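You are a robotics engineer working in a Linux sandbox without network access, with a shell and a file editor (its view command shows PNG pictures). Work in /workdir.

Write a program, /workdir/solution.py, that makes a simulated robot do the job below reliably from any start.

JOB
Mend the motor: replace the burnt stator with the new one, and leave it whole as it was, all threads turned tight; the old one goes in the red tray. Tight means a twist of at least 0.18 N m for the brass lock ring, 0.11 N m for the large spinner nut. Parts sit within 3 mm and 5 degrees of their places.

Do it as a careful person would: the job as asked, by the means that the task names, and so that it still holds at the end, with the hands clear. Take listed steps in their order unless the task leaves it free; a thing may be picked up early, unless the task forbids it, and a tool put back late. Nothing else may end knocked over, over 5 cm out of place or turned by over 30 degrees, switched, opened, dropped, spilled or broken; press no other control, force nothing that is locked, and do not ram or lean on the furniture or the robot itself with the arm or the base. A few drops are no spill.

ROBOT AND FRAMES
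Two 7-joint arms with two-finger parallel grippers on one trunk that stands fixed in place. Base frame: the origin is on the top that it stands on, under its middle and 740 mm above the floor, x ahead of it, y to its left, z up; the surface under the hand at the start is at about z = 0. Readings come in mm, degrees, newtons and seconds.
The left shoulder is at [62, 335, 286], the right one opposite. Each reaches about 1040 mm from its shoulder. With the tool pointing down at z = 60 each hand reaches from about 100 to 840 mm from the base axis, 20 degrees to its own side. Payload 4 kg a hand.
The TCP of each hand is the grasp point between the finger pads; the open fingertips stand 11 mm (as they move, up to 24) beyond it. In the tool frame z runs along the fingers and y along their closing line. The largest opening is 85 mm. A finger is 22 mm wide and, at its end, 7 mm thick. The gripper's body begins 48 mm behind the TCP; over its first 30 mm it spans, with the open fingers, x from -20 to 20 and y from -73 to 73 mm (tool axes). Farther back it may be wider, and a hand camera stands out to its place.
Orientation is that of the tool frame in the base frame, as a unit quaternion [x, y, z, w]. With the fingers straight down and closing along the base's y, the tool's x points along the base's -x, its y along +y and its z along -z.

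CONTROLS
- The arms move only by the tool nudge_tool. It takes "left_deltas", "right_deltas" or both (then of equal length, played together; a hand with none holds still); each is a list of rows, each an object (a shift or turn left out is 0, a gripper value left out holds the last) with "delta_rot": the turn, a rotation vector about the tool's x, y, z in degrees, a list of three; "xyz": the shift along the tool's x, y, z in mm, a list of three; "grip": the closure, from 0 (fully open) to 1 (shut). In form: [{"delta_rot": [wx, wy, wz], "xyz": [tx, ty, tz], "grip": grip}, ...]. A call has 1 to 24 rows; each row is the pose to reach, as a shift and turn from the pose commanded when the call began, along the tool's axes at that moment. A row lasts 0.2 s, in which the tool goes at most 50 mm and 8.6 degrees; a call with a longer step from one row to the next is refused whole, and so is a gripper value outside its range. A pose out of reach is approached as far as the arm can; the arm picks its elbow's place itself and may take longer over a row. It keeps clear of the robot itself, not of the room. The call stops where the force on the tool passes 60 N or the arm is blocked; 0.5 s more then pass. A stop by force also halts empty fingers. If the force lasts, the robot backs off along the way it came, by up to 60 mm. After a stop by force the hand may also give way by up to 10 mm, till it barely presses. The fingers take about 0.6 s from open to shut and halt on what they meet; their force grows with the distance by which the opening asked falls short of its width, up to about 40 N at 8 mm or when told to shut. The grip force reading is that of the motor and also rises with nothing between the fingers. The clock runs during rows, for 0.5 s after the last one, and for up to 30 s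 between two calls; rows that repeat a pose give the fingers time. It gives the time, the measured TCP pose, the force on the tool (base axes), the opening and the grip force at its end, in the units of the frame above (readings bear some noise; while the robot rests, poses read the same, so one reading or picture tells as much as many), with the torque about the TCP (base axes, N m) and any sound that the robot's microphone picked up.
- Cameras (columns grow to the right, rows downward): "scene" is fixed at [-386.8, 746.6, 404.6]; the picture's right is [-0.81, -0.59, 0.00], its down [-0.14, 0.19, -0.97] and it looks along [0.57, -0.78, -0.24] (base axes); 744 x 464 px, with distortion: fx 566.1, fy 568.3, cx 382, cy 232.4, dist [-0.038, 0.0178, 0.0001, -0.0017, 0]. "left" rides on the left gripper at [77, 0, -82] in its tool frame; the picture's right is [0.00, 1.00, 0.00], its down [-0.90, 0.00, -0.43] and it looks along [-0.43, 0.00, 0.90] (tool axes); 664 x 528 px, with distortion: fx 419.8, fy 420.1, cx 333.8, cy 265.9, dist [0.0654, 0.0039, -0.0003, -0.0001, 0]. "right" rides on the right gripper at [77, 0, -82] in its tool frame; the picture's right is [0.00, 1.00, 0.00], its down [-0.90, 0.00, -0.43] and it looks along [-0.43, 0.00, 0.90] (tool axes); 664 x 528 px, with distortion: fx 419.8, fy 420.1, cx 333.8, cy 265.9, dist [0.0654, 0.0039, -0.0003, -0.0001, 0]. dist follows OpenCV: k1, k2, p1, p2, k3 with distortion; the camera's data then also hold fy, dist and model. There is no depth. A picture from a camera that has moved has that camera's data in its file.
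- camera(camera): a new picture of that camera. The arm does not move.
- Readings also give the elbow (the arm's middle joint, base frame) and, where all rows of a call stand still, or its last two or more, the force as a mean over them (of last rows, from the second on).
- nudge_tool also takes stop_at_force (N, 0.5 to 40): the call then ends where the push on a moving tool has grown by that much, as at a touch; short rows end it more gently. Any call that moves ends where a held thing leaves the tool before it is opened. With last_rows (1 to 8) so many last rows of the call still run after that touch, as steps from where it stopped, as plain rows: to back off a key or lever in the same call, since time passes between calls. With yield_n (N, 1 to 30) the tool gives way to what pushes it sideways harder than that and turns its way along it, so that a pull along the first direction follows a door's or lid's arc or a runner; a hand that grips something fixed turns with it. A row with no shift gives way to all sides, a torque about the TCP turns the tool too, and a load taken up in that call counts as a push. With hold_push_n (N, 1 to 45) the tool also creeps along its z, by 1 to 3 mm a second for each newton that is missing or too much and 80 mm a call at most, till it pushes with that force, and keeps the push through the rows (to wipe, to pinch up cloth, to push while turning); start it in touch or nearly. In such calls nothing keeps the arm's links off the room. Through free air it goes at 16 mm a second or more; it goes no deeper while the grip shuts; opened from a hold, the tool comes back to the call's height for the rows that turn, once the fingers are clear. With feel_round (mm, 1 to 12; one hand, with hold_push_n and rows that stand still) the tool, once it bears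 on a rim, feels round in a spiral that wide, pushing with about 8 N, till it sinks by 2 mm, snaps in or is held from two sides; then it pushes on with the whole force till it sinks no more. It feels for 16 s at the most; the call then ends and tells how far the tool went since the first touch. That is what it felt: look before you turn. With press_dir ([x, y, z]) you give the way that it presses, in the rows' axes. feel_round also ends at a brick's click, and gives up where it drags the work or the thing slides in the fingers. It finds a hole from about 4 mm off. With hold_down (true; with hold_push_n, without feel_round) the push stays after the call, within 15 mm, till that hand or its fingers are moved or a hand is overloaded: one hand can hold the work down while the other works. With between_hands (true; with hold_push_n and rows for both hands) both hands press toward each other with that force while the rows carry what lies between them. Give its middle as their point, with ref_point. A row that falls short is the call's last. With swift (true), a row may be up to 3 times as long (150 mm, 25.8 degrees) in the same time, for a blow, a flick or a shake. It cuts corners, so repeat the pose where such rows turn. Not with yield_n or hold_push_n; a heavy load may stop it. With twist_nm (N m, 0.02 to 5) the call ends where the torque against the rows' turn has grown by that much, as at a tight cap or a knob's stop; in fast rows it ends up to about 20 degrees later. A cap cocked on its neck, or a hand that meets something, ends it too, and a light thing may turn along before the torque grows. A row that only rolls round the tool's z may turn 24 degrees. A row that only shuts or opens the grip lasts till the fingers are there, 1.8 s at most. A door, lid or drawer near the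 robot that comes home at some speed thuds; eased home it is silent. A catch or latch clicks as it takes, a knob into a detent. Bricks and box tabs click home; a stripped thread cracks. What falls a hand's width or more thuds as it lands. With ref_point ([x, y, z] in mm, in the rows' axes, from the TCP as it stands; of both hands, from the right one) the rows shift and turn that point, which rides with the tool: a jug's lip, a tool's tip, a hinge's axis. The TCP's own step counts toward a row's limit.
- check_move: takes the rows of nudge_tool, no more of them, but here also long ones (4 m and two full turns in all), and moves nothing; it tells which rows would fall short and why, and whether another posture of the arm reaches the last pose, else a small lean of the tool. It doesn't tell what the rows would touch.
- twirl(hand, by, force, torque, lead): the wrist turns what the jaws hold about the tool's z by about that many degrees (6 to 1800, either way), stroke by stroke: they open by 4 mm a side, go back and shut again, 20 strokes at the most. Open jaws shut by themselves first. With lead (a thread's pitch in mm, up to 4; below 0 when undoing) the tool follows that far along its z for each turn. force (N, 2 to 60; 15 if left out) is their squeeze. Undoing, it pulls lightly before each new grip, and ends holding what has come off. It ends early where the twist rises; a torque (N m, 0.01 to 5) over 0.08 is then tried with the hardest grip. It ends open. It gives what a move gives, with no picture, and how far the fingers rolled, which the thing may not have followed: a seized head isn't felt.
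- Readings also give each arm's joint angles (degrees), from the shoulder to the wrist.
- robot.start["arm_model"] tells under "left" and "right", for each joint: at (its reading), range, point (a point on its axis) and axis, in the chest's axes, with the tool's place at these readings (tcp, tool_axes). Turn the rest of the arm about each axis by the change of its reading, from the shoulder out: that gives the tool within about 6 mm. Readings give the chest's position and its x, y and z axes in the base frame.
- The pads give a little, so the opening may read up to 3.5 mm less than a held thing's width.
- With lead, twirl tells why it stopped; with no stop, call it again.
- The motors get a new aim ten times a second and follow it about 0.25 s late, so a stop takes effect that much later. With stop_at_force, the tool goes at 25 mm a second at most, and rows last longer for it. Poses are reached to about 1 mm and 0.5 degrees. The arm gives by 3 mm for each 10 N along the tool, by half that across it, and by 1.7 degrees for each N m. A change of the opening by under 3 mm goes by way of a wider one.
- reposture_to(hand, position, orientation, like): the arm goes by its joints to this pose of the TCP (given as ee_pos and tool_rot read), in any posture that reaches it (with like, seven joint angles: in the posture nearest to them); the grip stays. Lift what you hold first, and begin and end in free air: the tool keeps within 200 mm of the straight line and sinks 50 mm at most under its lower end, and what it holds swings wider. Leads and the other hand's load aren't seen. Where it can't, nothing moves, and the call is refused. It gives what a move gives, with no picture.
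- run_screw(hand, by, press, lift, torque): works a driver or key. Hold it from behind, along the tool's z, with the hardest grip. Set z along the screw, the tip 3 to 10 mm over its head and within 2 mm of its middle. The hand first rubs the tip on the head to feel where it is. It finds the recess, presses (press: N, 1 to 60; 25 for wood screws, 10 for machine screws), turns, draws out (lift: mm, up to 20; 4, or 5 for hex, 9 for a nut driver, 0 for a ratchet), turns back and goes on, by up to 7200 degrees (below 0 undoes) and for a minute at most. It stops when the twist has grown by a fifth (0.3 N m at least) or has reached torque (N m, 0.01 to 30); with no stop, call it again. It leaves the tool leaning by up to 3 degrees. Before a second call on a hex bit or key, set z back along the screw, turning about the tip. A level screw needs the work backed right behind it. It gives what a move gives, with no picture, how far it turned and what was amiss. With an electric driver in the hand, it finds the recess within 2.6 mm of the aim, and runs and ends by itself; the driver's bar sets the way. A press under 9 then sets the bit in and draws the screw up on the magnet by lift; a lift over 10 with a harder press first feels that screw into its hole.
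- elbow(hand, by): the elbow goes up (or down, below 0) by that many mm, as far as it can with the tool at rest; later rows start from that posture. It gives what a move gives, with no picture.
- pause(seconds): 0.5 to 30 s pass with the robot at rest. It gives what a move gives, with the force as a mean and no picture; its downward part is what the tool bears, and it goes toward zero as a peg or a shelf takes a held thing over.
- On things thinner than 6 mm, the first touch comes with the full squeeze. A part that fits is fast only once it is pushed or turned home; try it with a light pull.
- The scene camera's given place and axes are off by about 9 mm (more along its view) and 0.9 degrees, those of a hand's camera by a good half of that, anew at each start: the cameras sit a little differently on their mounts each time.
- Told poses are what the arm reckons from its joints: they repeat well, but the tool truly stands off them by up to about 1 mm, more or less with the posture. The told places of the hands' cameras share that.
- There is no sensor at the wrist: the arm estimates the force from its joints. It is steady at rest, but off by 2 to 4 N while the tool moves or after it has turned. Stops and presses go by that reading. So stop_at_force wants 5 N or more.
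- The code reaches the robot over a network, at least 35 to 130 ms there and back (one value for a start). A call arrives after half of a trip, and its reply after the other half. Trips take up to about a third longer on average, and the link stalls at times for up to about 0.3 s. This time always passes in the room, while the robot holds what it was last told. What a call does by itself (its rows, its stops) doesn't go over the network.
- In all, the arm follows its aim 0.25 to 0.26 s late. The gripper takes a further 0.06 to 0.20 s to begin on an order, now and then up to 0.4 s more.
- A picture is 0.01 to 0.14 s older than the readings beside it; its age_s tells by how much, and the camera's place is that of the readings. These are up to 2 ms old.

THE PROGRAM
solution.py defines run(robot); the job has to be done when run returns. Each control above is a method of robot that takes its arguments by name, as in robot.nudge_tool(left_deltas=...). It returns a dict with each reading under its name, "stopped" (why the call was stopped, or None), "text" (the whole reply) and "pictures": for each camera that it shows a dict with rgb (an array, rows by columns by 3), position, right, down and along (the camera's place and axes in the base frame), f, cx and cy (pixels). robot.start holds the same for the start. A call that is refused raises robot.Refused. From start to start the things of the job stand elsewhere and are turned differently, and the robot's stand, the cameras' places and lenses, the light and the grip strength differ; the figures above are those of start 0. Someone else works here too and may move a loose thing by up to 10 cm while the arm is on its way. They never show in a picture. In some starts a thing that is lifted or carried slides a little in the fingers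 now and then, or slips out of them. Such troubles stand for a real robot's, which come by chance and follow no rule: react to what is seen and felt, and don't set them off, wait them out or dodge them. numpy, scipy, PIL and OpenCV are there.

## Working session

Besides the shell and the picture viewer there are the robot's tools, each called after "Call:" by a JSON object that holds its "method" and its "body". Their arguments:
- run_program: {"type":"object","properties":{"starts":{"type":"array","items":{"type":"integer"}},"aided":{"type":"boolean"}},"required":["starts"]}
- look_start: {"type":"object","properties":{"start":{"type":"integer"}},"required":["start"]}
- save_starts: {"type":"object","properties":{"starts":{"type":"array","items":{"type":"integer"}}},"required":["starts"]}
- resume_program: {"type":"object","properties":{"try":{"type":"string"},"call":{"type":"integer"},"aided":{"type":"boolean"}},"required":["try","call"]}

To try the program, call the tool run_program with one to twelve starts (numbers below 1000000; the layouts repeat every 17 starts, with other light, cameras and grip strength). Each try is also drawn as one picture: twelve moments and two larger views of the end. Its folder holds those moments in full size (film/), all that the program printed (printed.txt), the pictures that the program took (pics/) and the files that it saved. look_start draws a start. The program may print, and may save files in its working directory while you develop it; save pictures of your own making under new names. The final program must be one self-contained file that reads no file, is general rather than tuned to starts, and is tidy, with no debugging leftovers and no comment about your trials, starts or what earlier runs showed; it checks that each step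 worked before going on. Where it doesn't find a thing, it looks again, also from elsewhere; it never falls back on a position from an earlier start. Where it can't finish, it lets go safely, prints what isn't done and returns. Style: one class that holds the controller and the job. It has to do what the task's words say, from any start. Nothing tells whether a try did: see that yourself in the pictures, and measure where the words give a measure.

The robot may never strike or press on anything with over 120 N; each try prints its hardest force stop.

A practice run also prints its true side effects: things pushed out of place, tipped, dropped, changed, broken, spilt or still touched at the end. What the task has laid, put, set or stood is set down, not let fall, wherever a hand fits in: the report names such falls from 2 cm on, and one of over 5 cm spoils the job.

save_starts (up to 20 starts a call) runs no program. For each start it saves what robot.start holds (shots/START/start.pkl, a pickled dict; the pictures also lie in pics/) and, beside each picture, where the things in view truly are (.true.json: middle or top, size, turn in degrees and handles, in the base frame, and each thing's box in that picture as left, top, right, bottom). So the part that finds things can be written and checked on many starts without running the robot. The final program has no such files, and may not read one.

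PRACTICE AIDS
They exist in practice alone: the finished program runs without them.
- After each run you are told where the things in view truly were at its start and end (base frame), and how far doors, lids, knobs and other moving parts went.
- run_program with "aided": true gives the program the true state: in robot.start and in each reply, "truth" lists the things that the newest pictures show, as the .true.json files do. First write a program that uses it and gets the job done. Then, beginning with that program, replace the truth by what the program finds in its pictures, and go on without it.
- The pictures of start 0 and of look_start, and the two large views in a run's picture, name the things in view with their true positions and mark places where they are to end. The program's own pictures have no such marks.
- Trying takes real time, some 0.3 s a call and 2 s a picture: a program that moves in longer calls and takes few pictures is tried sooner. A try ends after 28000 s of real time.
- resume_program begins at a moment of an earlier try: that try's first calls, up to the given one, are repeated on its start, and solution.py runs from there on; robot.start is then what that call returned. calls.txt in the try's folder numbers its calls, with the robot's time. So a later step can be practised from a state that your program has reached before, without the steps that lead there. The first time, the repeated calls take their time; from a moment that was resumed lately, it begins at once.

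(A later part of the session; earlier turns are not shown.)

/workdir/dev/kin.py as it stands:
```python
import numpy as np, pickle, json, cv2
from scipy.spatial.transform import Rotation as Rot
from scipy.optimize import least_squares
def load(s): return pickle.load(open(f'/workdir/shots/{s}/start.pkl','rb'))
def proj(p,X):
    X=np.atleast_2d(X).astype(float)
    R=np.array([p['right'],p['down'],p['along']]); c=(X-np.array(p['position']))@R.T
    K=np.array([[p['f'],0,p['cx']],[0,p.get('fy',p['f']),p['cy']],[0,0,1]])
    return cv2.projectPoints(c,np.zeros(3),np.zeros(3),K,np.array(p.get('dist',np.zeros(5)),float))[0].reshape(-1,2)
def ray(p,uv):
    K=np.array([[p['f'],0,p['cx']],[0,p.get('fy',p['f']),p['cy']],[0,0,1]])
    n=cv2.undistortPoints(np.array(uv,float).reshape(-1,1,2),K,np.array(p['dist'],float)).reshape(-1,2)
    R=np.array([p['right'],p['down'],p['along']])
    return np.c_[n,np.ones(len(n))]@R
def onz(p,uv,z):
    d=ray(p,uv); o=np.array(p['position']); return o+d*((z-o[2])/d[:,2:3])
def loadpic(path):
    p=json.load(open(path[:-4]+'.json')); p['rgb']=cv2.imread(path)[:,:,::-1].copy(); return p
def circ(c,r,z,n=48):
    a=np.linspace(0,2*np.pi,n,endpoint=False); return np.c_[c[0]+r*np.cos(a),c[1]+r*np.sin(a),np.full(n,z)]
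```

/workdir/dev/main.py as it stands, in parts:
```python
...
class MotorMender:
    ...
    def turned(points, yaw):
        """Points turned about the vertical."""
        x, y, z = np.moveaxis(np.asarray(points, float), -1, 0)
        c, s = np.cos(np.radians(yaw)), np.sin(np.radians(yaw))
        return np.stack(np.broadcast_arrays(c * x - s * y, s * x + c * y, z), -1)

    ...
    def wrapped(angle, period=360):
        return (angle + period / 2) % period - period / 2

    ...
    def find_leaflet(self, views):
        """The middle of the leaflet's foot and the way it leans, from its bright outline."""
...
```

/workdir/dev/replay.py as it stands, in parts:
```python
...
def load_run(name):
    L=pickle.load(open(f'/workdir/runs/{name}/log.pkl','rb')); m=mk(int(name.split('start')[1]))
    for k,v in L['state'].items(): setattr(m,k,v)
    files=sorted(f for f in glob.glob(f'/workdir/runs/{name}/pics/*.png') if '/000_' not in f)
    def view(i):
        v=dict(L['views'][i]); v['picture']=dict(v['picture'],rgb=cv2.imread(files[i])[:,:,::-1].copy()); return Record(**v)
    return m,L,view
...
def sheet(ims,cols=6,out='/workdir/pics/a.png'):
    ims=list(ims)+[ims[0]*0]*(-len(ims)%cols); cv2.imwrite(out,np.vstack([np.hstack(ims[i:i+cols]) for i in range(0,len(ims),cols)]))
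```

```bash
cd /workdir && sed -n 380,730p dev/main.py
```

```text
                self.raise_elbow()
            else:
                self.trim()
                return True
            self.move(self.at + 30 * RAISE)
        raise RuntimeError('the arm was stopped on its way')

    # ---------------------------------------------------------------- seeing

    def look(self):
        """A picture from the working hand, tied to the pose that the arm reports."""
        picture = self.robot.camera(camera=self.hand)['pictures'][self.hand]
        tool = Rotation.from_quat(self.reading('tool_rot'))
        return Record(picture=picture, tool=tool, gap=float(self.reading('finger_gap')),
                      position=self.reading('ee_pos') + tool.apply(CAMERA_MOUNT),
                      axes=np.array([picture['right'], picture['down'], picture['along']]).T)

    def project(self, view, points):
        """The pixels of points, and whether they are in the picture and clear of the fingers."""
        lens = view.picture
        rays = points - (view.position + view.axes @ self.mount_error[:3])
        seen = rays @ (view.axes @ Rotation.from_rotvec(self.mount_error[3:], degrees=True).as_matrix())
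        x, y = (seen[..., k] / np.maximum(seen[..., 2], 1) for k in (0, 1))
        k1, k2, p1, p2, k3 = lens.get('dist', np.zeros(5))
        r2 = np.minimum(x * x + y * y, 2)
        bulge = 1 + r2 * (k1 + r2 * (k2 + r2 * k3))
        u = lens['cx'] + lens['f'] * (x * bulge + 2 * p1 * x * y + p2 * (r2 + 2 * x * x))
        v = lens['cy'] + lens.get('fy', lens['f']) * (y * bulge + p1 * (r2 + 2 * y * y) + 2 * p2 * x * y)
        rows, columns = lens['rgb'].shape[:2]
        back, side, ahead = np.moveaxis(rays @ view.tool.as_matrix() * [-1, 1, 1], -1, 0)
        hidden = ((ahead * 62 < back * (84 + self.fingertip(view.gap)))
                  & (np.abs(side * 80 + back * self.mount_error[0]) > back * view.gap / 2))
        return np.stack([u, v], -1), (r2 < 2) & (u > 0) & (u < columns - 1) & (v > 0) & (v < rows - 1) & ~hidden

    def colours(self, view, points):
        """The balanced colours that a picture shows at a grid of points, and which of them it shows."""
        pixels, seen = self.project(view, points)
        image = (view.picture['rgb'] / self.white).astype(np.float32)
        pixels = np.clip(pixels, -1, 4000).astype(np.float32)
        return cv2.remap(image, pixels, None, cv2.INTER_LINEAR, borderMode=cv2.BORDER_REPLICATE), seen

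    @staticmethod
    def patch(centre, half, cell):
        """A level square grid of points."""
        steps = np.arange(-round(half / cell), round(half / cell) + 1) * cell
        return centre + np.dstack([*np.meshgrid(steps, steps, indexing='ij'), np.zeros((len(steps),) * 2)])

    @staticmethod
    def peak(score, points):
        """The place and the value of a score's highest point."""
        i, j = np.unravel_index(np.argmax(score), score.shape)
        near = np.s_[max(i - 2, 0):i + 3, max(j - 2, 0):j + 3]
        weights = np.maximum(score[near] - np.median(score[near]), 0) + 1e-9
        return np.tensordot(weights, points[near], 2) / weights.sum(), float(score[i, j])

    @staticmethod
    def tinted(image, tint, cell=MAP_CELL):
        """Where an image has one of the colours of the job's things."""
        hue, saturation, value = cv2.split(cv2.cvtColor(cv2.GaussianBlur(image, (0, 0), 0.8), cv2.COLOR_RGB2HSV))
        if tint in ('pale', 'dark'):
            size = 2 * int((20 if tint == 'pale' else 36) / cell) + 1
            around = cv2.medianBlur(np.clip(value, 0, 255).astype(np.uint8), min(size, 255))
            return (value > 1.12 * around) & (saturation < 0.3) if tint == 'pale' else value < np.maximum(0.7 * around, 42)
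        low, high = {'red': (-25, 13), 'copper': (13, 34), 'brass': (33, 62)}[tint]
        return ((hue - low) % 360 < high - low) & (saturation > 0.42) & (value > 35)

    def spot(self, view, part, foot, reach):
        """Where a picture shows a part's foot within reach of a place, or None."""
        cell = 0.3 if reach < 30 else 1.0
        points = self.patch(foot + UP * part.face, reach + part.radius + 18, cell)
        image, seen = self.colours(view, points)
        offsets = self.patch(np.zeros(3), part.radius + 14, cell)
        radius, angle = self.span(offsets), np.arctan2(offsets[..., 1], offsets[..., 0])

        def mean(field, weights, factor=1.0):
            return cv2.filter2D(field.astype(np.float32), -1, (weights * factor / weights.sum()).astype(np.float32))

        smooth = cv2.GaussianBlur(np.log(image + 12), (0, 0), max(0.4 / cell, 0.7))
        dx, dy = np.gradient(smooth, cell, axis=(0, 1))
        power = (dx * dx + dy * dy).sum(2) + 1e-9
        weight = 1 / (power + 0.12 * np.sqrt(power))
        rims = sum(np.exp(-0.5 * ((radius - edge) / (0.7 * cell)) ** 2) / edge for edge in part.edges)
        roundness = (mean((dx * dx - dy * dy).sum(2) * weight, rims, np.cos(2 * angle))
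                     + mean((2 * dx * dy).sum(2) * weight, rims, np.sin(2 * angle)))
        tint = self.tinted(image, part.tint, cell)
        band = (radius > part.band[0]) & (radius < part.band[1])
        colour = mean(tint, band) - mean(tint & seen, np.abs(radius - part.radius - 10) < 4)
        likely = (roundness == ndimage.maximum_filter(roundness, int(3 / cell) | 1)) & (self.span(points - foot) <= reach)
        if part is not self.held:
            likely &= (mean(seen, band) > 0.7) & (colour > 0.3)
        place, score = self.peak(roundness * ndimage.maximum_filter(likely, 5), points)
        return place - UP * part.face if score > 0.15 else None

    def propeller_yaw(self, view):
        """The direction of the blades that is nearest to the one last known."""
        yaws = self.rotor.yaw + np.arange(-90.0, 90.0)
        along = np.r_[-90:-32:3, 33:91:3]
        shades, seen = [], True
        for side in (-13, -3, 3, 13):
            line = np.stack(np.broadcast_arrays(along, side, BLADE_LEVEL), 1)
            image, shown = self.colours(view, self.rotor.foot + self.turned(line, yaws[:, None]))
            shades.append(np.log(image[..., [0, 2]].mean(2) + 12))
            seen = seen & shown
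        ridge = np.clip(np.minimum(shades[1] - shades[0], shades[2] - shades[3]), 0, 0.3) * seen
        score = ndimage.gaussian_filter1d(ridge.sum(1), 2, mode='wrap')
        return yaws[np.argmax(score)] if score.max() > 0.5 else None

    def screw_map(self, view, centre, half, cell):
        """How much each point round a place looks like a screw head of the motor's plate."""
        points = self.patch(centre, half + 6, cell)
        image, seen = self.colours(view, points)
        template = np.clip((self.span(self.patch(np.zeros(3), 6, cell)) - 4) / 0.8 + 0.5, 0, 1).astype(np.float32)
        match = cv2.matchTemplate(image.mean(2), template, cv2.TM_CCOEFF_NORMED)
        return np.pad(match, len(template) // 2) * ndimage.minimum_filter(seen, len(template)), points

    def find_motor(self, views):
        """The red bell that has the plate's four screws round it."""
        best, found = 2.0, None
        for view in views:
            level = np.r_[view.position[:2], self.rotor.seat + self.rotor.face]
            points = self.patch(level, 360, MAP_CELL)
            image, seen = self.colours(view, points)
            red = ndimage.gaussian_filter((self.tinted(image, 'red') & seen).astype(float), 8)
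            for bell in points[(red == ndimage.maximum_filter(red, 25)) & (red > 0.08) & (red < 0.6)]:
                match, grid = self.screw_map(view, np.r_[bell[:2], SCREWS[0, 2]], 100, 1.0)
                match = ndimage.gaussian_filter(ndimage.maximum_filter(match, 5), 1)
                for yaw in range(-90, 90, 2):
                    shifts = np.round(self.turned(SCREWS, yaw)[:, :2]).astype(int)
                    votes = sum(np.roll(match, -shift, (0, 1)) ** 2 for shift in shifts)
                    centre, score = self.peak(votes * (self.span(grid - bell) < 25), grid)
                    if score > best:
                        best, found = score, Record(centre=centre * (1 - UP), yaw=yaw)
        return found

    def find_leaflet(self, views):
        """The middle of the leaflet's foot and the way it leans, from its bright outline."""
        across, slope = np.array([0.0, 1.0, 0.0]), LEAFLET_TOP / np.linalg.norm(LEAFLET_TOP)
        edges = [(across * wide, slope) for wide in np.linspace(-190, 190, 10)]
        edges += [(across * side * LEAFLET_HALF_WIDTH + slope * high, -across * side)
                  for side, high in product((-1, 1), np.linspace(20, 200, 5))]
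        edges += [(across * side * LEAFLET_HALF_WIDTH + [deep, 0, 0], -across * side)
                  for side, deep in product((-1, 1), np.linspace(30, 170, 3))]
        outline, inward = np.array(edges).transpose(1, 0, 2)
        best, score = np.array([330.0, 0.0, 0.0]), None
        for step, counts in ((16, (13, 25, 9)), (5, (4, 4, 4)), (1.5, (4, 4, 4))):
            axes = [np.arange(-count, count + 1) * step * scale for count, scale in zip(counts, (1, 1, 0.3))]
            guesses = best + np.array(list(product(*axes)))
            total = 0
            for view in views:
                (inner, seen_in), (outer, seen_out) = (
                    self.colours(view, guesses[:, None] * (1 - UP) + self.turned(outline + inward * shift, guesses[:, 2:]))
                    for shift in (0.8 * step + 1, -0.8 * step - 1))
                contrast = np.log((inner.min(2) + 12) / (outer.min(2) + 12))
                total = total + np.clip(contrast, -0.7, 0.7) * (seen_in & seen_out)
            score = np.sqrt(np.maximum(total[:, :10].sum(1), 0) * np.maximum(total[:, 10:].sum(1), 0))
            best = guesses[np.argmax(score)]
        return Record(centre=best * (1 - UP), yaw=best[2]) if score.max() > 2.5 else None

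    def find_tray(self, views):
        """The red rectangle of the tray's size."""
        best, found = 16.0, None
        for view in views:
            image, seen = self.colours(view, self.cells + UP * (TRAY_RIM - 2))
            red = (self.tinted(image, 'red') & seen).astype(np.uint8)
            for contour in cv2.findContours(red.T.copy(), cv2.RETR_EXTERNAL, cv2.CHAIN_APPROX_SIMPLE)[0]:
                middle, sides, yaw = cv2.minAreaRect(contour)
                misfit = np.abs(np.sort(sides)[::-1] * MAP_CELL - np.multiply(TRAY_HALF, 2)).max()
                if misfit < best:
                    best = misfit
                    found = Record(centre=np.r_[MAP_CORNER + np.multiply(middle, MAP_CELL), 0],
                                   yaw=yaw + 90 * (sides[1] > sides[0]))
        return found

    def tray_stands(self, view):
        """Whether a picture shows the tray's red where it was, and none beside it."""
        points = self.patch(self.tray.centre + UP * (TRAY_RIM - 2), 130, MAP_CELL)
        image, seen = self.colours(view, points)
        red = self.tinted(image, 'red')
        seen &= self.span(points - self.at[:3]) > 40
        inside = seen & self.over(self.tray, points, np.subtract(TRAY_HALF, 6))
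        outside = seen & ~self.over(self.tray, points, np.add(TRAY_HALF, 10))
        return (red & inside).sum() > 0.75 * inside.sum() and (red & outside).sum() < 0.08 * inside.sum()

    def find_loose(self, views, part):
        """A part that lies anywhere in these pictures."""
        for view in views:
            rough = self.spot(view, part, view.position * (1 - UP), 0.75 * view.position[2] + 40)
            foot = None if rough is None else self.spot(view, part, self.grounded(rough), 10)
            if foot is not None:
                return foot
        return None

    def map_bench(self, views):
        """Mark where some picture shows the bare bench, which has the commonest colour."""
        for view in views:
            image, seen = self.colours(view, self.cells)
            shade = np.log(cv2.GaussianBlur(image, (0, 0), 1.5) + 5)
            chroma = shade - shade.mean(2, keepdims=True)
            middling = seen & (shade.mean(2) < np.log(100))
            bench = np.median(chroma[middling], axis=0)
            self.bare |= seen & (np.linalg.norm(chroma - bench, axis=2) < 0.65 * np.linalg.norm(bench))

    def calibrate(self, views):
        """Fit the camera's seat on the hand and the motor's place to the screws seen in these pictures."""
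        sightings = []
        for view, screw in product(views, SCREWS):
            place, score = self.peak(*self.screw_map(view, self.motor.centre + self.turned(screw, self.motor.yaw), 18, 0.3))
            if score > 0.85:
                sightings.append((view, screw, self.project(view, place)[0]))

        def misfit(values):
            self.mount_error, self.motor = values[:6], Record(centre=np.r_[values[6:8], 0], yaw=values[8])
            errors = [self.project(view, self.motor.centre + self.turned(screw, self.motor.yaw))[0] - pixel
                      for view, screw, pixel in sightings]
            return np.concatenate([values[:3] / 15, values[3:6] / 1.5, *errors])

        if len(sightings) < 3:
            raise RuntimeError("the screws of the motor's plate were not seen")
        values = np.r_[self.mount_error, self.motor.centre[:2], self.motor.yaw]
        for loss in ('soft_l1', 'cauchy'):
            values = least_squares(misfit, values, loss=loss).x
        return int((np.linalg.norm(misfit(values)[6:].reshape(-1, 2), axis=1) < 1).sum())

    def look_from(self, pose):
        self.travel(pose)
        return self.look()

    def look_down(self, point, height, heading=None):
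        """Look at a place from about this far above it, from a side where the hand has room."""
        headings = self.bearing(point) + np.arange(-150, 151, 10)
        poses = np.array([np.r_[point + UP * (height + more) + self.turned([-back, 0, 0], turn), turn, 0]
                          for more, back, turn in product((0, 40, 90, 160, 240), (0, 50, 100), headings)])
        wanted = self.at[3] if heading is None else heading
        cost = 0.1 * np.linalg.norm(poses[:, :3] - point - UP * height, axis=1) + 0.1 * np.abs(poses[:, 3] - wanted)
        return self.look_from(self.best_pose(poses, self.body(), 'look', cost=cost))

    def survey(self):
        """Find the things of the job, and measure the motor's axis and the camera's seat."""
        self.reposture('right', (150, -650, 400, -100, 0))
        self.reposture('left', (350, 280, 400, -80, 0))
        views = []
        for poses in (SURVEY, SECOND_SURVEY):
            views += [self.look_from(pose) for pose in poses]
            self.motor, self.leaflet, self.tray = self.find_motor(views), self.find_leaflet(views), self.find_tray(views)
            missing = [name for name in ('motor', 'leaflet', 'tray') if not getattr(self, name)]
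            if not missing:
                break
        else:
            raise RuntimeError(f'the {missing[0]} was not found')
        self.calibrate(views)
        self.note_mounted(self.rotor)
        close = []
        for turn, height in ((0, 240), (-70, 170), (10, 160), (100, 170)):
            close.append(self.look_down(self.motor.centre, height, self.bearing(self.motor.centre) + turn))
            agreeing = self.calibrate(views + close)
        if agreeing < 10:
            raise RuntimeError("the motor's axis could not be measured")
        plate = self.motor.centre + self.turned([[(x, y, PLATE_TOP) for y in range(-44, 45, 4)] for x in (-46, 46)], self.motor.yaw)
        samples = [self.colours(view, plate) for view in close]
        self.white = np.median(np.vstack([image[seen] for image, seen in samples]), axis=0) / [100, 100, 105]
        self.leaflet = self.find_leaflet(views + close[:1]) or self.leaflet
        self.tray = self.find_tray(views) or self.tray
        self.map_bench(views)
        for part in (self.burnt, self.collar, self.ring, self.rotor):
            self.note_mounted(part)
        self.rotor.yaw = self.first_yaw = next((yaw for yaw in map(self.propeller_yaw, close) if yaw is not None), None)
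        if self.first_yaw is None:
            raise RuntimeError('the propeller was not seen')
        self.fresh.foot = self.find_loose(close[:1] + views[::-1], self.fresh)
        if self.fresh.foot is None:
            self.search(self.fresh, self.motor.centre - [0, 120, 0])

    def note_mounted(self, part):
        part.foot, part.mounted = self.motor.centre + UP * part.seat, True

    def views_round(self, near, height):
        """One new picture after another: first of a place from three sides, then of the whole bench."""
        near = near[:3] * (1 - UP)
        self.move(self.at + RAISE * max(0, 150 - self.at[2]))
        if not self.holding():
            self.set_gap(FULL_GAP)
        for more, turn in ((0, 0), (0, 90), (80, -80)):
            yield self.look_down(near, height + more, self.bearing(near) + turn)
        for pose in SURVEY[::-1] + SECOND_SURVEY[::-1]:
            yield self.look_from(pose)

    def search(self, part, near):
        """Find a part that is not where it was: it may have fallen on the post or lie anywhere."""
        part.foot, part.mounted = None, False
        seat = self.motor.centre + UP * part.seat
        for view in self.views_round(near, 200):
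            if self.span(near[:3] - seat) < 20 and self.spot(view, part, seat, 3) is not None:
                self.note_mounted(part)
            else:
                part.foot = self.find_loose([view], part)
            if part.foot is not None:
                if part is self.rotor:
                    part.yaw = self.propeller_yaw(view) or part.yaw
                return
        raise RuntimeError(f'the {part.name} was not found')

    def search_tray(self):
        for view in self.views_round(self.tray.centre, 240):
            if tray := self.find_tray([view]):
                self.tray = tray
                return
        raise RuntimeError('the red tray was not found again')

    # ---------------------------------------------------------------- handling

    @staticmethod
    def opening(part):
        return 2 * part.radius + 14

    def grips(self, part):
        return abs(self.reading('finger_gap') - 2 * part.radius + 1) < 4

    def holding(self):
        """Whether the held part is still gripped as it was. If it has slipped and the fingers
        have caught it by another place, it is lowered until it rests before they open."""
        part = self.held
        if part and not self.grips(part):
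            self.held, part.foot, part.mounted = None, None, False
            if self.reading('finger_gap') > 3:
                self.feel(self.fingertip(0) + 1, 7)
                self.set_gap(self.opening(part))
        return self.held is not None

    def grasp_poses(self, part, headings, tilts=(0,)):
        """The poses that put the pads round a part; leaning pads take it near their lower corner."""
        poses = np.array([(*part.foot, heading, tilt) for heading, tilt in product(headings, tilts)], float)
        aims = np.outer(np.clip(-0.4 * poses[:, 4], -8, 8), [1, 0, 0]) + UP * self.fingertip(2 * part.radius)
        poses[:, :3] -= self.frame(poses).apply(aims)
        poses[:, 2] += part.grip + (11 - np.abs(aims[:, 0])) * np.abs(np.sin(np.radians(poses[:, 4])))
        return poses

    def carry_poses(self, feet, headings, leans=(0,)):
        """The poses that put the held part, upright or leaning so much, with its foot at one of these places."""
        poses = np.array([(*foot, heading, lean) for foot, heading, lean in product(feet, headings, leans)], float)
        poses[:, 2] += self.held.radius * np.abs(np.sin(np.radians(poses[:, 4])))
        poses[:, 4] += self.grasp[4]
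        poses[:, :3] += poses[:, :3] - self.carried(self.held.foot, poses)
        return poses

    def carried(self, point, pose):
        """Where a point of the held part, given as it was when gripped, is with the hand at a pose."""
        return pose[..., :3] + (self.frame(pose) * self.frame(self.grasp).inv()).apply(point - self.grasp[:3])

    def headings(self, point, step=10):
        return self.bearing(point) + np.arange(-150, 151, step)
```

```bash
cd /workdir && sed -n 730,1100p dev/main.py
```

```text
    def reach_down(self, part, pose):
        """Lower the open fingers round a part; tell whether they got there untouched."""
        return (self.move(pose + RAISE * (part.face - part.grip + 5), step=15)
                and (self.feel(pose[2], 12) or self.at[2] < pose[2] + 1.5))

    def close_on(self, part):
        """Shut the fingers on a part and note how it sits in them; tell whether it is held."""
        self.set_gap(0)
        if not self.grips(part):
            self.set_gap(self.opening(part))
            return False
        self.held, self.grasp = part, self.measured()
        self.seen_in_hand = self.spot(self.look(), part, part.foot, 8)
        return True

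    def slid(self):
        """Whether the held part has shifted in the fingers since they shut on it; less strict after each new grip."""
        part = self.held
        first = part.foot if self.seen_in_hand is None else self.seen_in_hand
        expected = self.carried(first, self.measured())
        seen = self.spot(self.look(), part, expected, 10)
        shift = 10 if seen is None else max(self.span(seen - expected), self.span(first - part.foot) / 2)
        part.fittings += 1
        return shift > 1.3 * part.fittings

    def let_go(self, foot):
        """Open the fingers from a part that rests at a place, and rise to where it can be seen."""
        part, self.held = self.held, None
        part.foot, part.mounted = foot, False
        part.yaw += self.at[3] - self.grasp[3]
        self.set_gap(self.opening(part))
        self.move(self.at + RAISE * LOOK_HEIGHT, step=15)

    def find_close(self, part):
        """Come over a loose part and look at it, following it if it has been moved; give the pose for gripping it."""
        for _ in range(6):
            poses, cost = self.grasp_poses(part, self.headings(part.foot), (0, -10, -20, -30, 10, 20)), 0.0
            if part is self.rotor:
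                turns = np.add.outer(np.arange(-720, 721, 180), (-15, 0, 15)).ravel()
                poses = self.grasp_poses(part, part.yaw + self.rotor_grip + turns, (0, -10, 10))
                cost = 0.08 * np.abs(self.wrapped(poses[:, 3] - part.yaw - self.rotor_grip))
            pose = self.best_pose(poses, self.hand_points(self.opening(part)), f'grip the {part.name}', [part.name], cost=cost)
            self.set_gap(self.opening(part))
            view = self.look_from(pose + RAISE * LOOK_HEIGHT)
            planned, yaw = part.foot, part.yaw
            part.foot = self.spot(view, part, planned, 14)
            if part.foot is None:
                self.search(part, planned)
                continue
            if part is self.rotor:
                part.yaw = self.propeller_yaw(view) or yaw
            if self.span(part.foot - planned) < 3 and abs(part.yaw - yaw) < 10:
                return pose + np.r_[part.foot - planned, part.yaw - yaw, 0]
        raise RuntimeError(f'the {part.name} was not found from close by')

    def pick_loose(self, part):
        """Pick a part up from where it lies; tell whether it is held."""
        pose = self.find_close(part)
        held = self.reach_down(part, pose) and self.close_on(part)
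        self.move(pose + RAISE * (CARRY_HEIGHT if held else LOOK_HEIGHT), step=8)
        return self.holding()

    def set_down(self, pose):
        """Lower the held part from over a pose until it rests, and let go; tell whether it is seen standing there."""
        part = self.held
        foot = self.grounded(self.carried(part.foot, pose))
        self.feel(pose[2] - 1.5, 7)
        if not self.holding():
            return False
        self.let_go(foot)
        part.foot = self.spot(self.look(), part, foot, 14)
        return part.foot is not None

    def setting_pose(self, feet, cost, enough, swing, leans=(0,)):
        """The best pose for standing the held part on one of these places."""
        poses = self.carry_poses(feet, self.at[3] + np.arange(-swing, swing + 1, 30), leans)
        return self.best_pose(poses, self.body(self.opening(self.held)), f'set the {self.held.name} down',
                              enough=enough, cost=np.repeat(cost, len(poses) // len(feet)))

    def put_aside(self):
        """Stand the held part on a free piece of the bench near the motor, behind neither mast nor leaflet."""
        room = ndimage.distance_transform_edt(self.bare & (self.relief()[0] == 0))[::8, ::8] * MAP_CELL
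        feet = self.cells[::8, ::8]
        away = self.span(feet - self.motor.centre)
        deep, wide, _ = np.moveaxis(self.local(self.leaflet, feet), -1, 0)
        behind = (feet[..., 0] < 20) | ((deep > 0) & (np.abs(wide) < LEAFLET_HALF_WIDTH + deep / 3))
        free = (room > self.held.radius + 12) & (away < 400) & ~behind
        if not free.any():
            raise RuntimeError(f'there is no free place for the {self.held.name}')
        pose = self.setting_pose(feet[free], 0.08 * away[free] - 0.15 * np.minimum(room[free], 60), 28, 90)
        return self.travel(pose + RAISE * CARRY_HEIGHT) and self.set_down(pose)

    def put_in_tray(self):
        """Stand the held part in the red tray, following the tray if it has been moved."""
        for _ in range(3):
            feet = self.tray.centre + self.turned(self.patch(UP * TRAY_FLOOR, 18, 6).reshape(-1, 3), self.tray.yaw)
            pose = self.setting_pose(feet, 0.1 * self.span(feet - self.tray.centre), 14, 180, (0, -6, -12, -18))
            if not self.travel(pose + RAISE * (TRAY_RIM + 12)):
                return False
            if self.tray_stands(self.look()):
                return self.set_down(pose)
            self.search_tray()
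            if not self.holding():
                return False
        raise RuntimeError('the red tray was not seen from close by')

    # ---------------------------------------------------------------- work at the post

    def spin_plan(self, yaw, grips):
        """How to hold the rotor (heading less blade direction, one of grips) and how far to spin it on
        the post from a direction of the blades, so that they are free to rise."""
        spins = np.arange(-90, 91, 3)
        middle = len(spins) // 2
        seated = Record(**{**vars(self.rotor), 'foot': self.motor.centre + UP * self.rotor.seat})
        blades = np.array(list(product(np.linspace(-BLADE_LENGTH, BLADE_LENGTH, 41), (-8, 8), [BLADE_LEVEL - 5])))
        plans = []
        for grip in grips:
            heading = self.bearing(seated.foot) + self.wrapped(yaw + grip - self.bearing(seated.foot))
            poses = self.grasp_poses(seated, heading + spins)
            load = self.frame(poses[middle]).inv().apply(self.turned(blades, yaw) + seated.foot - poses[middle, :3])
            spinning = np.minimum(self.slack(poses, self.hand_points(self.opening(self.rotor)), ['post']),
                                  2 * self.slack(poses, load, ['post', 'bracket']))
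            rising = self.slack(poses, load, ['post'])
            for k, spin in enumerate(spins):
                room = min(rising[k], spinning[min(k, middle):max(k, middle) + 1].min(), 10)
                if room:
                    cost = 0.1 * abs(spin) + 0.05 * abs(self.wrapped(grip, 180)) + 0.01 * abs(heading - self.bearing(seated.foot))
                    plans.append((cost - room, grip, heading, spin))
        if not plans:
            raise RuntimeError('there is no room for the propeller over the motor')
        return min(plans)[1:]

    def stroke_range(self):
        """The two ends of the widest turn that the hand can make round the lock ring."""
        seated = Record(**{**vars(self.ring), 'foot': self.motor.centre + UP * self.ring.seat})
        poses = self.grasp_poses(seated, self.headings(seated.foot, 5))
        slack = self.slack(poses, self.hand_points(self.opening(self.ring)), ['post'])
        strokes = [(min(slack[a:b + 1].min(), 10) + 0.4 * (b - a) - 0.02 * abs(a + b - len(poses)), a, b)
                   for a in range(len(poses)) for b in range(a + 4, min(a + 25, len(poses))) if slack[a:b + 1].all()]
        if not strokes:
            raise RuntimeError('there is no room to turn the lock ring')
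        _, a, b = max(strokes)
        return poses[a], poses[b]

    def reach_to_post(self, part, pose):
        """Put the open fingers round a part on the post."""
        self.set_gap(self.opening(part))
        self.travel(pose + RAISE * (LOOK_HEIGHT if part is self.rotor else 45))
        if not self.reach_down(part, pose):
            raise RuntimeError(f'the fingers could not get round the {part.name}')

    def draw_off(self, force):
        """Lift the held part clear of the post; tell whether it came."""
        return self.holding() and self.feel(self.grasp[2] + POST_TOP + 6 - self.held.foot[2], force)

    def unscrew_ring(self):
        low, high = self.stroke_range()
        stroke = high[3] - low[3]
        self.reach_to_post(self.ring, low + RAISE * (self.ring.foot[2] - self.ring.seat))
        free = self.ring.seat + THREAD_TURNS * THREAD_PITCH
        for _ in range(int(720 * THREAD_TURNS / stroke)):
            self.set_gap(0)
            if not self.grips(self.ring):
                break
            level = self.ring.foot[2] + THREAD_PITCH * stroke / 360
            self.ring.foot[2] = min(level, free)
            risen = RAISE * (self.ring.foot[2] - self.ring.seat)
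            self.move(high + risen, swing=15)
            if level > free + 0.1 and self.close_on(self.ring):
                if self.draw_off(10) or not self.holding():
                    return
                self.held = None
            self.set_gap(self.opening(self.ring))
            self.move(low + risen, swing=20)
            self.trim()
        raise RuntimeError('the lock ring did not come off')

    def pick_mounted(self, part):
        """Take the topmost part off the post; tell whether it is held."""
        if part is self.ring:
            self.unscrew_ring()
            return self.holding()
        spin = 0
        if part is self.rotor:
            self.rotor_grip, heading, spin = self.spin_plan(part.yaw, [0, 15, -15, 30, -30, 180, 165, -165, 150, -150])
            pose = self.grasp_poses(part, [heading])[0]
        else:
            pose = self.best_pose(self.grasp_poses(part, self.headings(part.foot, 5)),
                                  self.hand_points(self.opening(part)), f'grip the {part.name}', ['post'])
        self.reach_to_post(part, pose)
        if not self.close_on(part):
            raise RuntimeError(f'the {part.name} is not on the post')
        if spin and self.feel(pose[2] + 6, 25):
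            self.move([pose + RAISE * 2, pose + RAISE * 2 + ROLL * spin], step=4, swing=4)
        if not self.draw_off(25) and self.holding():
            self.feel(pose[2], 8)
            self.let_go(part.foot)
            raise RuntimeError(f'the {part.name} is stuck on the post')
        return self.holding()

    def thread_on(self, pose, short):
        """Lower the held part over the post until so far short of a pose, trying round the aim where it bears on the post."""
        above = pose + RAISE * (POST_TOP + 4 - self.held.seat)
        for shift in [np.zeros(3), *self.turned([1.5, 0, 0], pose[3] + np.array([0, 180, 90, 270]))]:
            aim = above + np.r_[shift, 0, 0]
            self.move(aim)
            self.feel(pose[2] + short, 10)
            if not self.holding():
                return False
            if self.reading('ee_pos')[2] < pose[2] + 3:
                return True
            self.move(aim, step=5)
        return False

    def snap_home(self, pose):
        """Spin the held rotor, which hangs just over its seat, to a pose and push it until it snaps in."""
        self.move(pose + RAISE * 2, swing=4)
        for depth in (5, 8, 11):
            self.move(pose - RAISE * depth, step=1.5)
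            if 'snap' in self.heard:
                self.move(pose - RAISE)
                return
        self.let_go(self.motor.centre + UP * self.rotor.seat)
        raise RuntimeError('the rotor did not snap in')

    def twist_held(self, part, turn):
        """Tighten a gripped part by a few degrees and open; the wrist's torque then drops by the twist that it held."""
        self.move(self.at - turn * ROLL, swing=2)
        loaded = self.reading('torque')[2]
        self.set_gap(self.opening(part))
        return loaded - self.reading('torque')[2]

    def tighten_ring(self):
        """Screw the ring, which rests on the start of its thread, down until it holds the twist asked for."""
        low, high = self.stroke_range()
        thread, rolled, twists = 360 * THREAD_TURNS, 0.0, []

        def risen(angle):
            return RAISE * THREAD_PITCH * max(thread - angle, 0) / 360

        self.reach_to_post(self.ring, high + risen(0))
        while rolled < 2 * thread and len(twists) < 12 and max(twists, default=0) < 1.4 * RING_TIGHT:
            self.set_gap(0)
            if not self.grips(self.ring):
                break
            heading = self.at[3]
            ahead = rolled + heading - low[3]
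            ran_free = self.move([self.at - RAISE, low + risen(ahead) - RAISE], twist_nm=0.25,
                                 swing=15 if ahead < thread - 60 else 6)
            if self.at[3] > low[3] + 5 and not ran_free and rolled + heading - self.at[3] > thread - 150:
                twists.append(self.twist_held(self.ring, 8))
            rolled += max(heading - self.at[3], 10)
            self.set_gap(self.opening(self.ring))
            back = high if self.at[3] < low[3] + 20 else np.r_[high[:3], self.at[3], 0]
            self.move(back + risen(rolled), swing=20)
            self.trim()
        self.move(self.at + RAISE * LOOK_HEIGHT, step=15)
        if max(twists, default=0) < RING_TIGHT:
            raise RuntimeError('the lock ring did not get tight')
        print(f'The lock ring held {max(twists):.2f} N m.')

    def tighten_nut(self):
        """Turn the spinner nut tight against the bell, which holds still once it has snapped in."""
        nut = self.part('spinner nut', 11, 23, grip=3, face=23)
        nut.foot = self.rotor.foot + UP * (self.rotor.height - nut.height)
        poses = self.grasp_poses(nut, self.rotor.yaw + NUT_FLATS + np.arange(-720, 721, 45))
        pose = self.best_pose(poses, self.hand_points(self.opening(nut)), 'grip the spinner nut', ['post'], enough=28)
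        self.reach_to_post(nut, pose)
        twist = 1.4 * NUT_TIGHT
        for _ in range(12):
            self.reply = self.robot.twirl(hand=self.hand, by=30, force=30, torque=twist, lead=THREAD_PITCH)
            tight = 'torque asked' in (self.reply['stopped'] or '')
            self.sync()
            if tight:
                self.move(self.at + RAISE * LOOK_HEIGHT, step=15)
                print(f'The spinner nut held {twist:.2f} N m.')
                return
            self.move(pose)
        raise RuntimeError('the spinner nut did not get tight')

    def put_on_post(self):
        """Seat the held part on the post; tell whether it is seen to sit there."""
        part, spin = self.held, 0
        seat = self.motor.centre + UP * (part.seat + (THREAD_TURNS * THREAD_PITCH if part is self.ring else 0))
        headings = self.headings(seat, 5)
        if part is self.rotor:
            _, heading, spin = self.spin_plan(self.first_yaw, [self.grasp[3] - part.yaw])
            headings = [heading + spin]
        pose = self.best_pose(self.carry_poses([seat], headings), self.body(self.opening(part)), f'fit the {part.name}', ['post'])
        if not self.travel(pose + RAISE * (POST_TOP + 8 - seat[2])):
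            return False
        self.heard = ''
        if self.slid() or not self.thread_on(pose, 2 if part is self.rotor else -2):
            if self.holding():
                self.put_aside()
            return False
        if part is self.rotor:
            self.snap_home(self.carry_poses([seat], [pose[3] - spin])[0])
        self.let_go(seat)
        if self.spot(self.look(), part, seat, 3) is None:
            raise RuntimeError(f'the {part.name} is not seen on its seat')
        self.note_mounted(part)
        return True

    # ---------------------------------------------------------------- the job

    def transfer(self, part, put):
        """Pick a part up and put it somewhere, beginning again if it slips on the way."""
        for _ in range(8):
            if part.foot is None:
                self.search(part, self.at)
                if part is self.burnt and self.over(self.tray, part.foot, TRAY_HALF):
                    return
            pick = self.pick_mounted if part.mounted else self.pick_loose
            if pick(part) and put():
                return
        raise RuntimeError(f'the {part.name} could not be brought to its place')

    def withdraw(self):
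        """Set down whatever is held, and take the hand up and away from the work."""
        with suppress(RuntimeError, self.robot.Refused):
            if self.holding():
                self.put_aside()
        if self.holding():
            self.feel(self.fingertip(0), 7)
        if self.gap == 0:
            self.set_gap(min(float(self.reading('finger_gap')) + 14, FULL_GAP))
        self.move(self.at + RAISE * max(0, 260 - self.at[2]))

    def run(self):
        steps = [('find the things', self.survey),
                 ('take the rotor off', self.transfer, self.rotor, self.put_aside),
                 ('take the lock ring off', self.transfer, self.ring, self.put_aside),
                 ('take the collar off', self.transfer, self.collar, self.put_aside),
                 ('put the burnt stator in the tray', self.transfer, self.burnt, self.put_in_tray),
                 ('fit the new stator', self.transfer, self.fresh, self.put_on_post),
                 ('fit the collar', self.transfer, self.collar, self.put_on_post),
                 ('fit the lock ring', self.transfer, self.ring, self.put_on_post),
                 ('tighten the lock ring', self.tighten_ring),
                 ('fit the rotor', self.transfer, self.rotor, self.put_on_post),
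                 ('tighten the spinner nut', self.tighten_nut)]
        try:
            while steps:
                _, action, *arguments = steps[0]
                action(*arguments)
                steps.pop(0)
            print('The motor is mended.')
        except (RuntimeError, self.robot.Refused) as trouble:
            print(f'Stopped: {trouble}. Not done: {", ".join(step[0] for step in steps)}.')
        self.withdraw()


def run(robot):
    MotorMender(robot).run()
```

```bash
cd /workdir && ls dev; cat dev/wrap.py; echo ------; cat dev/replay.py; echo ------; cat dev/t6.py; echo -----; cat dev/ed.py; echo ----; cat dev/odd.py; ls; ls runs 2>/dev/null | tail -30
```

```text
cal.pkl
cover.py
e1.py
e2.py
e3.py
ed.py
geo.py
kin.py
lib.py
main.py
main_v1.py
odd.py
off.py
replay.py
seg.sh
sheet.py
sim.py
sum.sh
t1.py
t2.py
t3.py
t4.py
t5.py
t6.py
wrap.py


# ======== practice wrapper ========
import pickle, time, traceback
np.set_printoptions(precision=1, suppress=True, linewidth=250)
class Proxy:
    def __init__(s, r):
        s.r = r; s.start = dict(r.start); s.start.setdefault('arm_model', {'left': {'point': [[60., 330., 0]]}, 'right': {'point': [[60., -330., 0]]}}); s.Refused = r.Refused; s.n = 0; s.f = open('log.txt', 'w'); s.truth = {}; s.hand = 'left'; s.pics = 0
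    def say(s, *a): print(*a, file=s.f, flush=True)
    def __getattr__(s, name):
        def call(**kw):
            s.n += 1
            o = getattr(s.r, name)(**kw)
            if name == 'camera':
                s.pics += 1
                t = o.get('truth') or []
                s.truth = {e['name']: e for e in (t['things'] if isinstance(t, dict) else t)}
                s.say(s.n, 'camera pic', s.pics - 1)
                return o
            if name == 'check_move': s.say(s.n, name, o['text'][:200]); return o
            h = s.hand = kw.get('hand') or ('right' if 'right_deltas' in kw else 'left' if 'left_deltas' in kw else s.hand)
            extra = [ln[:170] for ln in o['text'].split('\n') if ln and not ln.startswith(('left_', 'right_', 'chest', 'clock', 'truth', 'left joints', 'right joints'))]
            ax = Rotation.from_quat(o[h + '_tool_rot']).as_matrix()
            s.say(s.n, name[:5], h[0], len(kw.get(h + '_deltas', [])), {k: v for k, v in kw.items() if 'deltas' not in k and k not in ('position', 'orientation', 'like', 'hand')} or '', 't', o['clock'], o[h + '_ee_pos'], 'az %.1f' % np.degrees(np.arctan2(ax[0, 1], -ax[1, 1])), 'F', o[h + '_contact_force'], 'Tz', o[h + '_torque'][2], 'gap', o[h + '_finger_gap'], 'gf', o[h + '_grip_force'], 'q', np.round(o[h + '_joint angles']).astype(int).tolist(), *extra)
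            return o
        return call
TRUE = {'rotor': 'rotor bell', 'lock ring': 'brass lock ring', 'collar': 'white spacer collar'}
class Dev(MotorMender):
    def look(s):
        v = super().look(); v.index = s.robot.pics - 1; v.truth = s.robot.truth
        s.views.append(dict(vars(v), picture={k: x for k, x in v.picture.items() if k != 'rgb'}))
        return v
    def spot(s, view, part, foot, reach, *a, **k):
        r = super().spot(view, part, foot, reach, *a, **k)
        t = next((e for n, e in view.truth.items() if part.name in n and 'centre' in e), None)
        s.robot.say('   SPOT', part.name, 'pic', view.index, 'exp', np.array(foot), 'reach', round(reach), 'd', None if r is None else (r - foot)[:2], 'true', t and (t['centre'], t['foot_top_z'][0], 'tilt', t['tilt'], 'yaw', t['yaw']))
        s.spots.append((view.index, part.name, np.array(foot), reach, r, t, s.held is part))
        return r
def _trace(name):
    def f(s, *a, **k):
        s.robot.say('>', name, *[getattr(x, 'name', getattr(x, '__name__', '')) for x in a])
        r = getattr(MotorMender, name)(s, *a, **k)
        if r is not None and not isinstance(r, Record): s.robot.say('<', name, r)
        return r
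    setattr(Dev, name, f)
for _n in 'transfer pick_loose pick_mounted put_aside put_in_tray put_on_post search slid thread_on ring_twist tighten_ring spin_plan stroke_range calibrate propeller_yaw best_pose withdraw tray_stands search_tray snap_home twist_held tighten_nut check_work'.split():
    if hasattr(MotorMender, _n): _trace(_n)
def run(robot):
    d = Dev(Proxy(robot)); d.views = []; d.spots = []; t = time.process_time()
    try: d.run()
    except Exception: print(traceback.format_exc()[-900:])
    print('calls', d.robot.n, 'pics', d.robot.pics, 'cpu %.0f' % (time.process_time() - t))
    pickle.dump(dict(views=d.views, spots=d.spots, state={k: getattr(d, k, None) for k in ('mount_error', 'white', 'motor', 'leaflet', 'tray', 'first_yaw')}), open('log.pkl', 'wb'))
------
from off import *
from kin import loadpic
np.set_printoptions(precision=1,suppress=True,linewidth=220)
def load_run(name):
    L=pickle.load(open(f'/workdir/runs/{name}/log.pkl','rb')); m=mk(int(name.split('start')[1]))
    for k,v in L['state'].items(): setattr(m,k,v)
    files=sorted(f for f in glob.glob(f'/workdir/runs/{name}/pics/*.png') if '/000_' not in f)
    def view(i):
        v=dict(L['views'][i]); v['picture']=dict(v['picture'],rgb=cv2.imread(files[i])[:,:,::-1].copy()); return Record(**v)
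    return m,L,view
def part_of(m,n): return next(p for p in m.parts if p.name==n)
def crop(m,v,c,half=25,cell=.25,mark=None,r=None,text=''):
    im=m.colours(v,m.patch(c,half,cell))[0]; im=(255*np.clip(im/220,0,1)**.7).astype(np.uint8)[:,:,::-1].copy()
    if mark is not None:
        o=(mark-c)[:2]/cell+half/cell
        for a in np.arange(0,6.28,.3): cv2.circle(im,(int(o[1]+r/cell*np.cos(a)),int(o[0]+r/cell*np.sin(a))),1,(0,0,255),-1)
    cv2.putText(im,text,(2,12),0,.4,(0,255,255),1); return im
def sheet(ims,cols=6,out='/workdir/pics/a.png'):
    ims=list(ims)+[ims[0]*0]*(-len(ims)%cols); cv2.imwrite(out,np.vstack([np.hstack(ims[i:i+cols]) for i in range(0,len(ims),cols)]))
------
import sys,os,re
sys.path.insert(0,'/workdir/dev')
import main,inspect,textwrap
src=textwrap.dedent(inspect.getsource(main.MotorMender.spot)).replace("    return place - UP","    self.dbg=(roundness,colour,points,score)\n    return place - UP")
exec(src,vars(main)); main.MotorMender.spot=main.spot
from replay import *
from collections import defaultdict
R=defaultdict(list); N=defaultdict(list)
for d in sorted(sum([glob.glob(f'/workdir/runs/{p}_*') for p in sys.argv[1:]],[])):
    n=os.path.basename(d); m,L,view=load_run(n)
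    for i,name,foot,reach,r,t,held in L['spots']:
        if reach>30 or t is None or t['tilt']>20: continue
        p=part_of(m,name); m.held=p if held else None; v=view(i)
        q=m.spot(v,p,foot,reach); ro,co,pts,sc=m.dbg
        c=np.array(t['centre']); near=m.span(pts-c)<2
        if not near.any(): continue
        k=np.argmax(np.where(near,ro,-1)); other=ro[(m.span(pts-c)>3)&(m.span(pts-foot)<max(reach,6))].max()
        e=99 if q is None else m.span(q-c)
        key=(name,'held' if held else 'post' if reach==3 else 'loose')
        R[key].append((e,ro.ravel()[k],co.ravel()[k],other))
        if e>1.8: print(n,i,key,'err %.1f'%e,'round %.2f col %.2f other %.2f'%R[key][-1][1:])
        if reach==3:
            nxt={'new stator':m.collar,'collar':m.ring,'lock ring':m.rotor}.get(name)
            if nxt:
                q=m.spot(v,nxt,m.motor.centre+UP*nxt.seat,3); ro,co,pts,sc=m.dbg; near=m.span(pts-c)<3
                N[nxt.name].append((q is not None,ro[near].max(),co[near].max()))
np.set_printoptions(precision=2)
for k,v in sorted(R.items()):
    v=np.array(v); print(k,len(v),'err',np.percentile(v[:,0],[50,100]),'round',np.percentile(v[:,1],[0,50]),'col',np.percentile(v[:,2],[0,50]),'other',v[:,3].max().round(2),'margin',(v[:,1]-v[:,3]).min().round(2))
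for k,v in N.items(): print('absent',k,len(v),'false',sum(x[0] for x in v),np.array(v).max(0)[1:])
-----
import re
P='/workdir/dev/main.py'
def load(): return open(P).read()
def sub(old,new,count=1):
    s=load(); assert s.count(old)>=1,('missing',old); assert count!=1 or s.count(old)==1,('many',old)
    open(P,'w').write(s.replace(old,new))
def method(name,new):
    """Replace a whole method (with its decorators) by new text."""
    s=load(); m=re.search(r'(    @\w+\n)?    def %s\(.*?(?=\n    (?:@|def |# ---)|\n\ndef )'%name,s,re.S); assert m,name
    new=new.strip('\n'); open(P,'w').write(s[:m.start()]+(new+'\n' if new else '')+s[m.end()+(0 if new else 1):])
----
import sys,re,glob,os
for d in sorted(sum([glob.glob(f'/workdir/runs/{p}*') for p in sys.argv[1:]],[])):
    out=[]; step=''; L=open(d+'/log.txt').read().split('\n'); el=0; tw=[]; fmax=0
    for k,l in enumerate(L):
        if l.startswith(('> transfer','> tighten')): step=l[2:].replace('transfer ','').removesuffix(' f').strip()
        if l.startswith('< twist_held'): tw.append('%.2f'%float(l.split()[-1]))
        if re.match(r'\d+ elbow',l): el+=1
        m=re.search(r' F \[([^]]*)\]',l)
        if m:
            f=sum(float(x)**2 for x in m[1].split(','))**.5
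            if f>18: out.append(f'[{step}] call {l.split()[0]} F {f:.0f}')
        if re.match(r'< (pick|put|thread|tray_st)\w* False|< slid True|> search',l): out.append(f'[{step}] '+l.strip())
        if re.search('thud|crack|out of reach|blocked|left the|leaves|slip',l) and ' elbow ' not in l[:12]: out.append(f'[{step}] call {l.split()[0]} '+re.sub(r'.* q \[[^]]*\]','',l)[:110])
        m=re.search(r'SPOT (.*) pic (\d+) exp \[(.*)\] reach (\d+) d (None|\[.*?\]) true (.*)',l)
        if m and int(m[4])in(14,3) and (m[5]=='None' or max(abs(float(x)) for x in m[5][1:-1].split())>3): out.append(f'{m[1]} pic {m[2]} exp [{" ".join(m[3].split())}] d {m[5]} true {m[6][:42]}')
    print(os.path.basename(d),'elbow',el,'twists',' '.join(tw)); 
    for o in out[:14]: print('     ',o)
dev
pics
runs
shots
solution.py
start0
014_start0
015_start0
016_start1
016_start13
016_start14
016_start16
016_start6
016_start9
017_start16
018_start13
019_start13
020_start13
021_start1
021_start11
021_start13
021_start14
021_start16
021_start9
022_start17
022_start19
022_start20
022_start21
022_start22
022_start23
022_start24
022_start25
022_start27
022_start29
022_start30
022_start32
```

```bash
cd /workdir/dev && export OMP_NUM_THREADS=1 && cat off.py && cat > t7.py <<'E'
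from replay import *
import os,sys,time
def truth_leaf(L):
    for v in L['views']:
        for n,e in v['truth'].items():
            if 'leaflet' in n or 'manual' in n: return n,e
ims=[]
for d in sorted(sum([glob.glob(f'/workdir/runs/{p}*') for p in sys.argv[1:]],[])):
    n=os.path.basename(d)
    try: m,L,view=load_run(n)
    except Exception as e: print(n,e); continue
    name,e=truth_leaf(L); foot=np.array(e['centre'])*[1,1,0]+m.turned([-96.5,0,0],e['yaw']+90); yaw=m.wrapped(e['yaw']+90)
    t=time.time(); r=m.find_leaflet([view(i) for i in range(4)]); t=time.time()-t
    keep=m.mount_error,m.white; m.mount_error=np.zeros(6); m.white=np.ones(3)
    r0=m.find_leaflet([view(i) for i in range(3)])
    f=lambda r: None if r is None else (m.turned(r.centre-foot,-yaw)[:2],round(r.yaw-yaw,1))
    print(n,foot[:2],round(yaw,1),'cal',f(r),'raw',f(r0),'%.1fs'%t,getattr(m,'dbg',''))
E
python3 t7.py 016 021 022
```

```text
import sys; sys.path.insert(0,'/workdir/dev')
import pickle, numpy as np, cv2, time, glob
from main import *
import main
def mk(s=0):
    return MotorMender(Record(start=pickle.load(open(f'/workdir/shots/{s%17}/start.pkl','rb'))))
def mkview(picture,pos,quat,gap):
    tool=Rotation.from_quat(quat)
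    return Record(picture=picture,tool=tool,gap=gap,position=np.array(pos)+tool.apply(CAMERA_MOUNT),axes=np.array([picture['right'],picture['down'],picture['along']]).T)
016_start1 [ 230.5 -166. ] 0.0 cal (array([0., 1.]), np.float64(0.0)) raw (array([-4.5,  1. ]), np.float64(0.4)) 1.5s 
016_start13 [ 167.7 -114.3] -4.0 cal (array([-1.4,  1.7]), np.float64(0.2)) raw (array([-10.7,   6.5]), np.float64(0.7)) 1.4s 
016_start14 [ 338.6 -178.1] 3.0 cal (array([ 0.8, -1. ]), np.float64(0.3)) raw (array([ 0.7, -3. ]), np.float64(0.8)) 1.4s 
016_start16 [194.9  55.6] 5.0 cal (array([ 0. , -1.1]), np.float64(0.7)) raw (array([0.7, 0.4]), np.float64(0.5)) 1.4s 
016_start6 [310.7 -75.2] 17.0 cal (array([0.4, 2.2]), np.float64(-0.4)) raw (array([-2. , -0.7]), np.float64(-0.4)) 1.4s 
016_start9 [259.   24.1] -6.0 cal (array([0.3, 1.5]), np.float64(-0.3)) raw (array([5., 5.]), np.float64(0.2)) 1.2s 
021_start1 [ 230.5 -166. ] 0.0 cal (array([0., 1.]), np.float64(0.0)) raw (array([-4.5,  1. ]), np.float64(0.4)) 1.2s 
021_start11 [256.7  37.8] 17.0 cal (array([0.4, 2.2]), np.float64(-0.2)) raw (array([0.9, 3.6]), np.float64(-0.5)) 1.3s 
021_start13 [ 167.7 -114.3] -4.0 cal (array([-1.4,  1.7]), np.float64(0.2)) raw (array([-10.7,   6. ]), np.float64(0.7)) 1.4s 
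021_start14 [ 338.6 -178.1] 3.0 cal (array([ 0.8, -1. ]), np.float64(0.3)) raw (array([ 0.7, -3. ]), np.float64(0.5)) 1.2s 
021_start16 [194.9  55.6] 5.0 cal (array([-0.9, -0. ]), np.float64(0.4)) raw (array([0.7, 0.4]), np.float64(0.5)) 1.5s 
021_start9 [259.   24.1] -6.0 cal (array([0.3, 1.5]), np.float64(-0.3)) raw (array([5., 5.]), np.float64(0.2)) 1.1s 
022_start17 [ 286.4 -122.4] 8.0 cal (array([0.8, 1.8]), np.float64(0.5)) raw (array([-0.7,  2. ]), np.float64(-0.4)) 1.2s 
022_start19 [334.9 -86.6] -5.0 cal (array([0.1, 0.1]), np.float64(-0.7)) raw (array([ 4.7, -1. ]), np.float64(-0.2)) 1.4s 
022_start20 [326.2 -24.8] 7.0 cal (array([0.4, 1.2]), np.float64(0.0)) raw (array([ 0. , -2.3]), np.float64(0.0)) 1.4s 
022_start21 [ 347.  -124.1] 6.0 cal (array([0.8, 3.5]), np.float64(-0.2)) raw (array([-0.5,  5.2]), np.float64(-0.6)) 1.3s 
022_start22 [ 312.4 -196.6] -8.0 cal (array([1.4, 1.3]), np.float64(-0.1)) raw (array([9.6, 3.9]), np.float64(0.5)) 1.4s 
022_start23 [310.7 -75.2] 17.0 cal (array([0.3, 1.7]), np.float64(-0.4)) raw (array([2.6, 2.6]), np.float64(-0.7)) 1.3s 
022_start24 [274.   24.1] -6.0 cal (array([0.9, 1. ]), np.float64(0.2)) raw (array([-4.2, -3.5]), np.float64(-0.1)) 1.3s 
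022_start25 [300.6 -24.9] -3.0 cal (array([0.8, 0.5]), np.float64(0.3)) raw (array([-4.4,  5.2]), np.float64(-0.3)) 1.3s 
022_start27 [ 268.9 -219.6] -5.0 cal (array([-1.2, -2. ]), np.float64(0.7)) raw (array([ 8.2, -0.2]), np.float64(0.7)) 1.3s 
022_start29 [353.2  11.2] 7.0 cal (array([1.4, 1.1]), np.float64(0.3)) raw (array([3.9, 0.8]), np.float64(0.0)) 1.5s 
022_start30 [ 166.7 -114.3] -4.0 cal (array([-0.3, 72.9]), np.float64(0.1)) raw (array([-3.2,  0. ]), np.float64(-0.2)) 1.4s 
022_start32 [314.2 -75.8] 7.0 cal (array([1.5, 1.6]), np.float64(-0.2)) raw (array([-0. ,  1.8]), np.float64(-0.7)) 1.4s 
```

```bash
cd /workdir/dev && export OMP_NUM_THREADS=1 && cat > /tmp/a.py <<'E'
import sys; sys.path.insert(0,'/workdir/dev')
from replay import *
ims=[]
for n in ('022_start30','021_start13'):
    m,L,view=load_run(n)
    for i in range(4): ims.append(cv2.resize(view(i).picture['rgb'][:,:,::-1],None,fx=.6,fy=.6))
sheet(ims,4)
E
python3 /tmp/a.py
```

```text
(no output)
```

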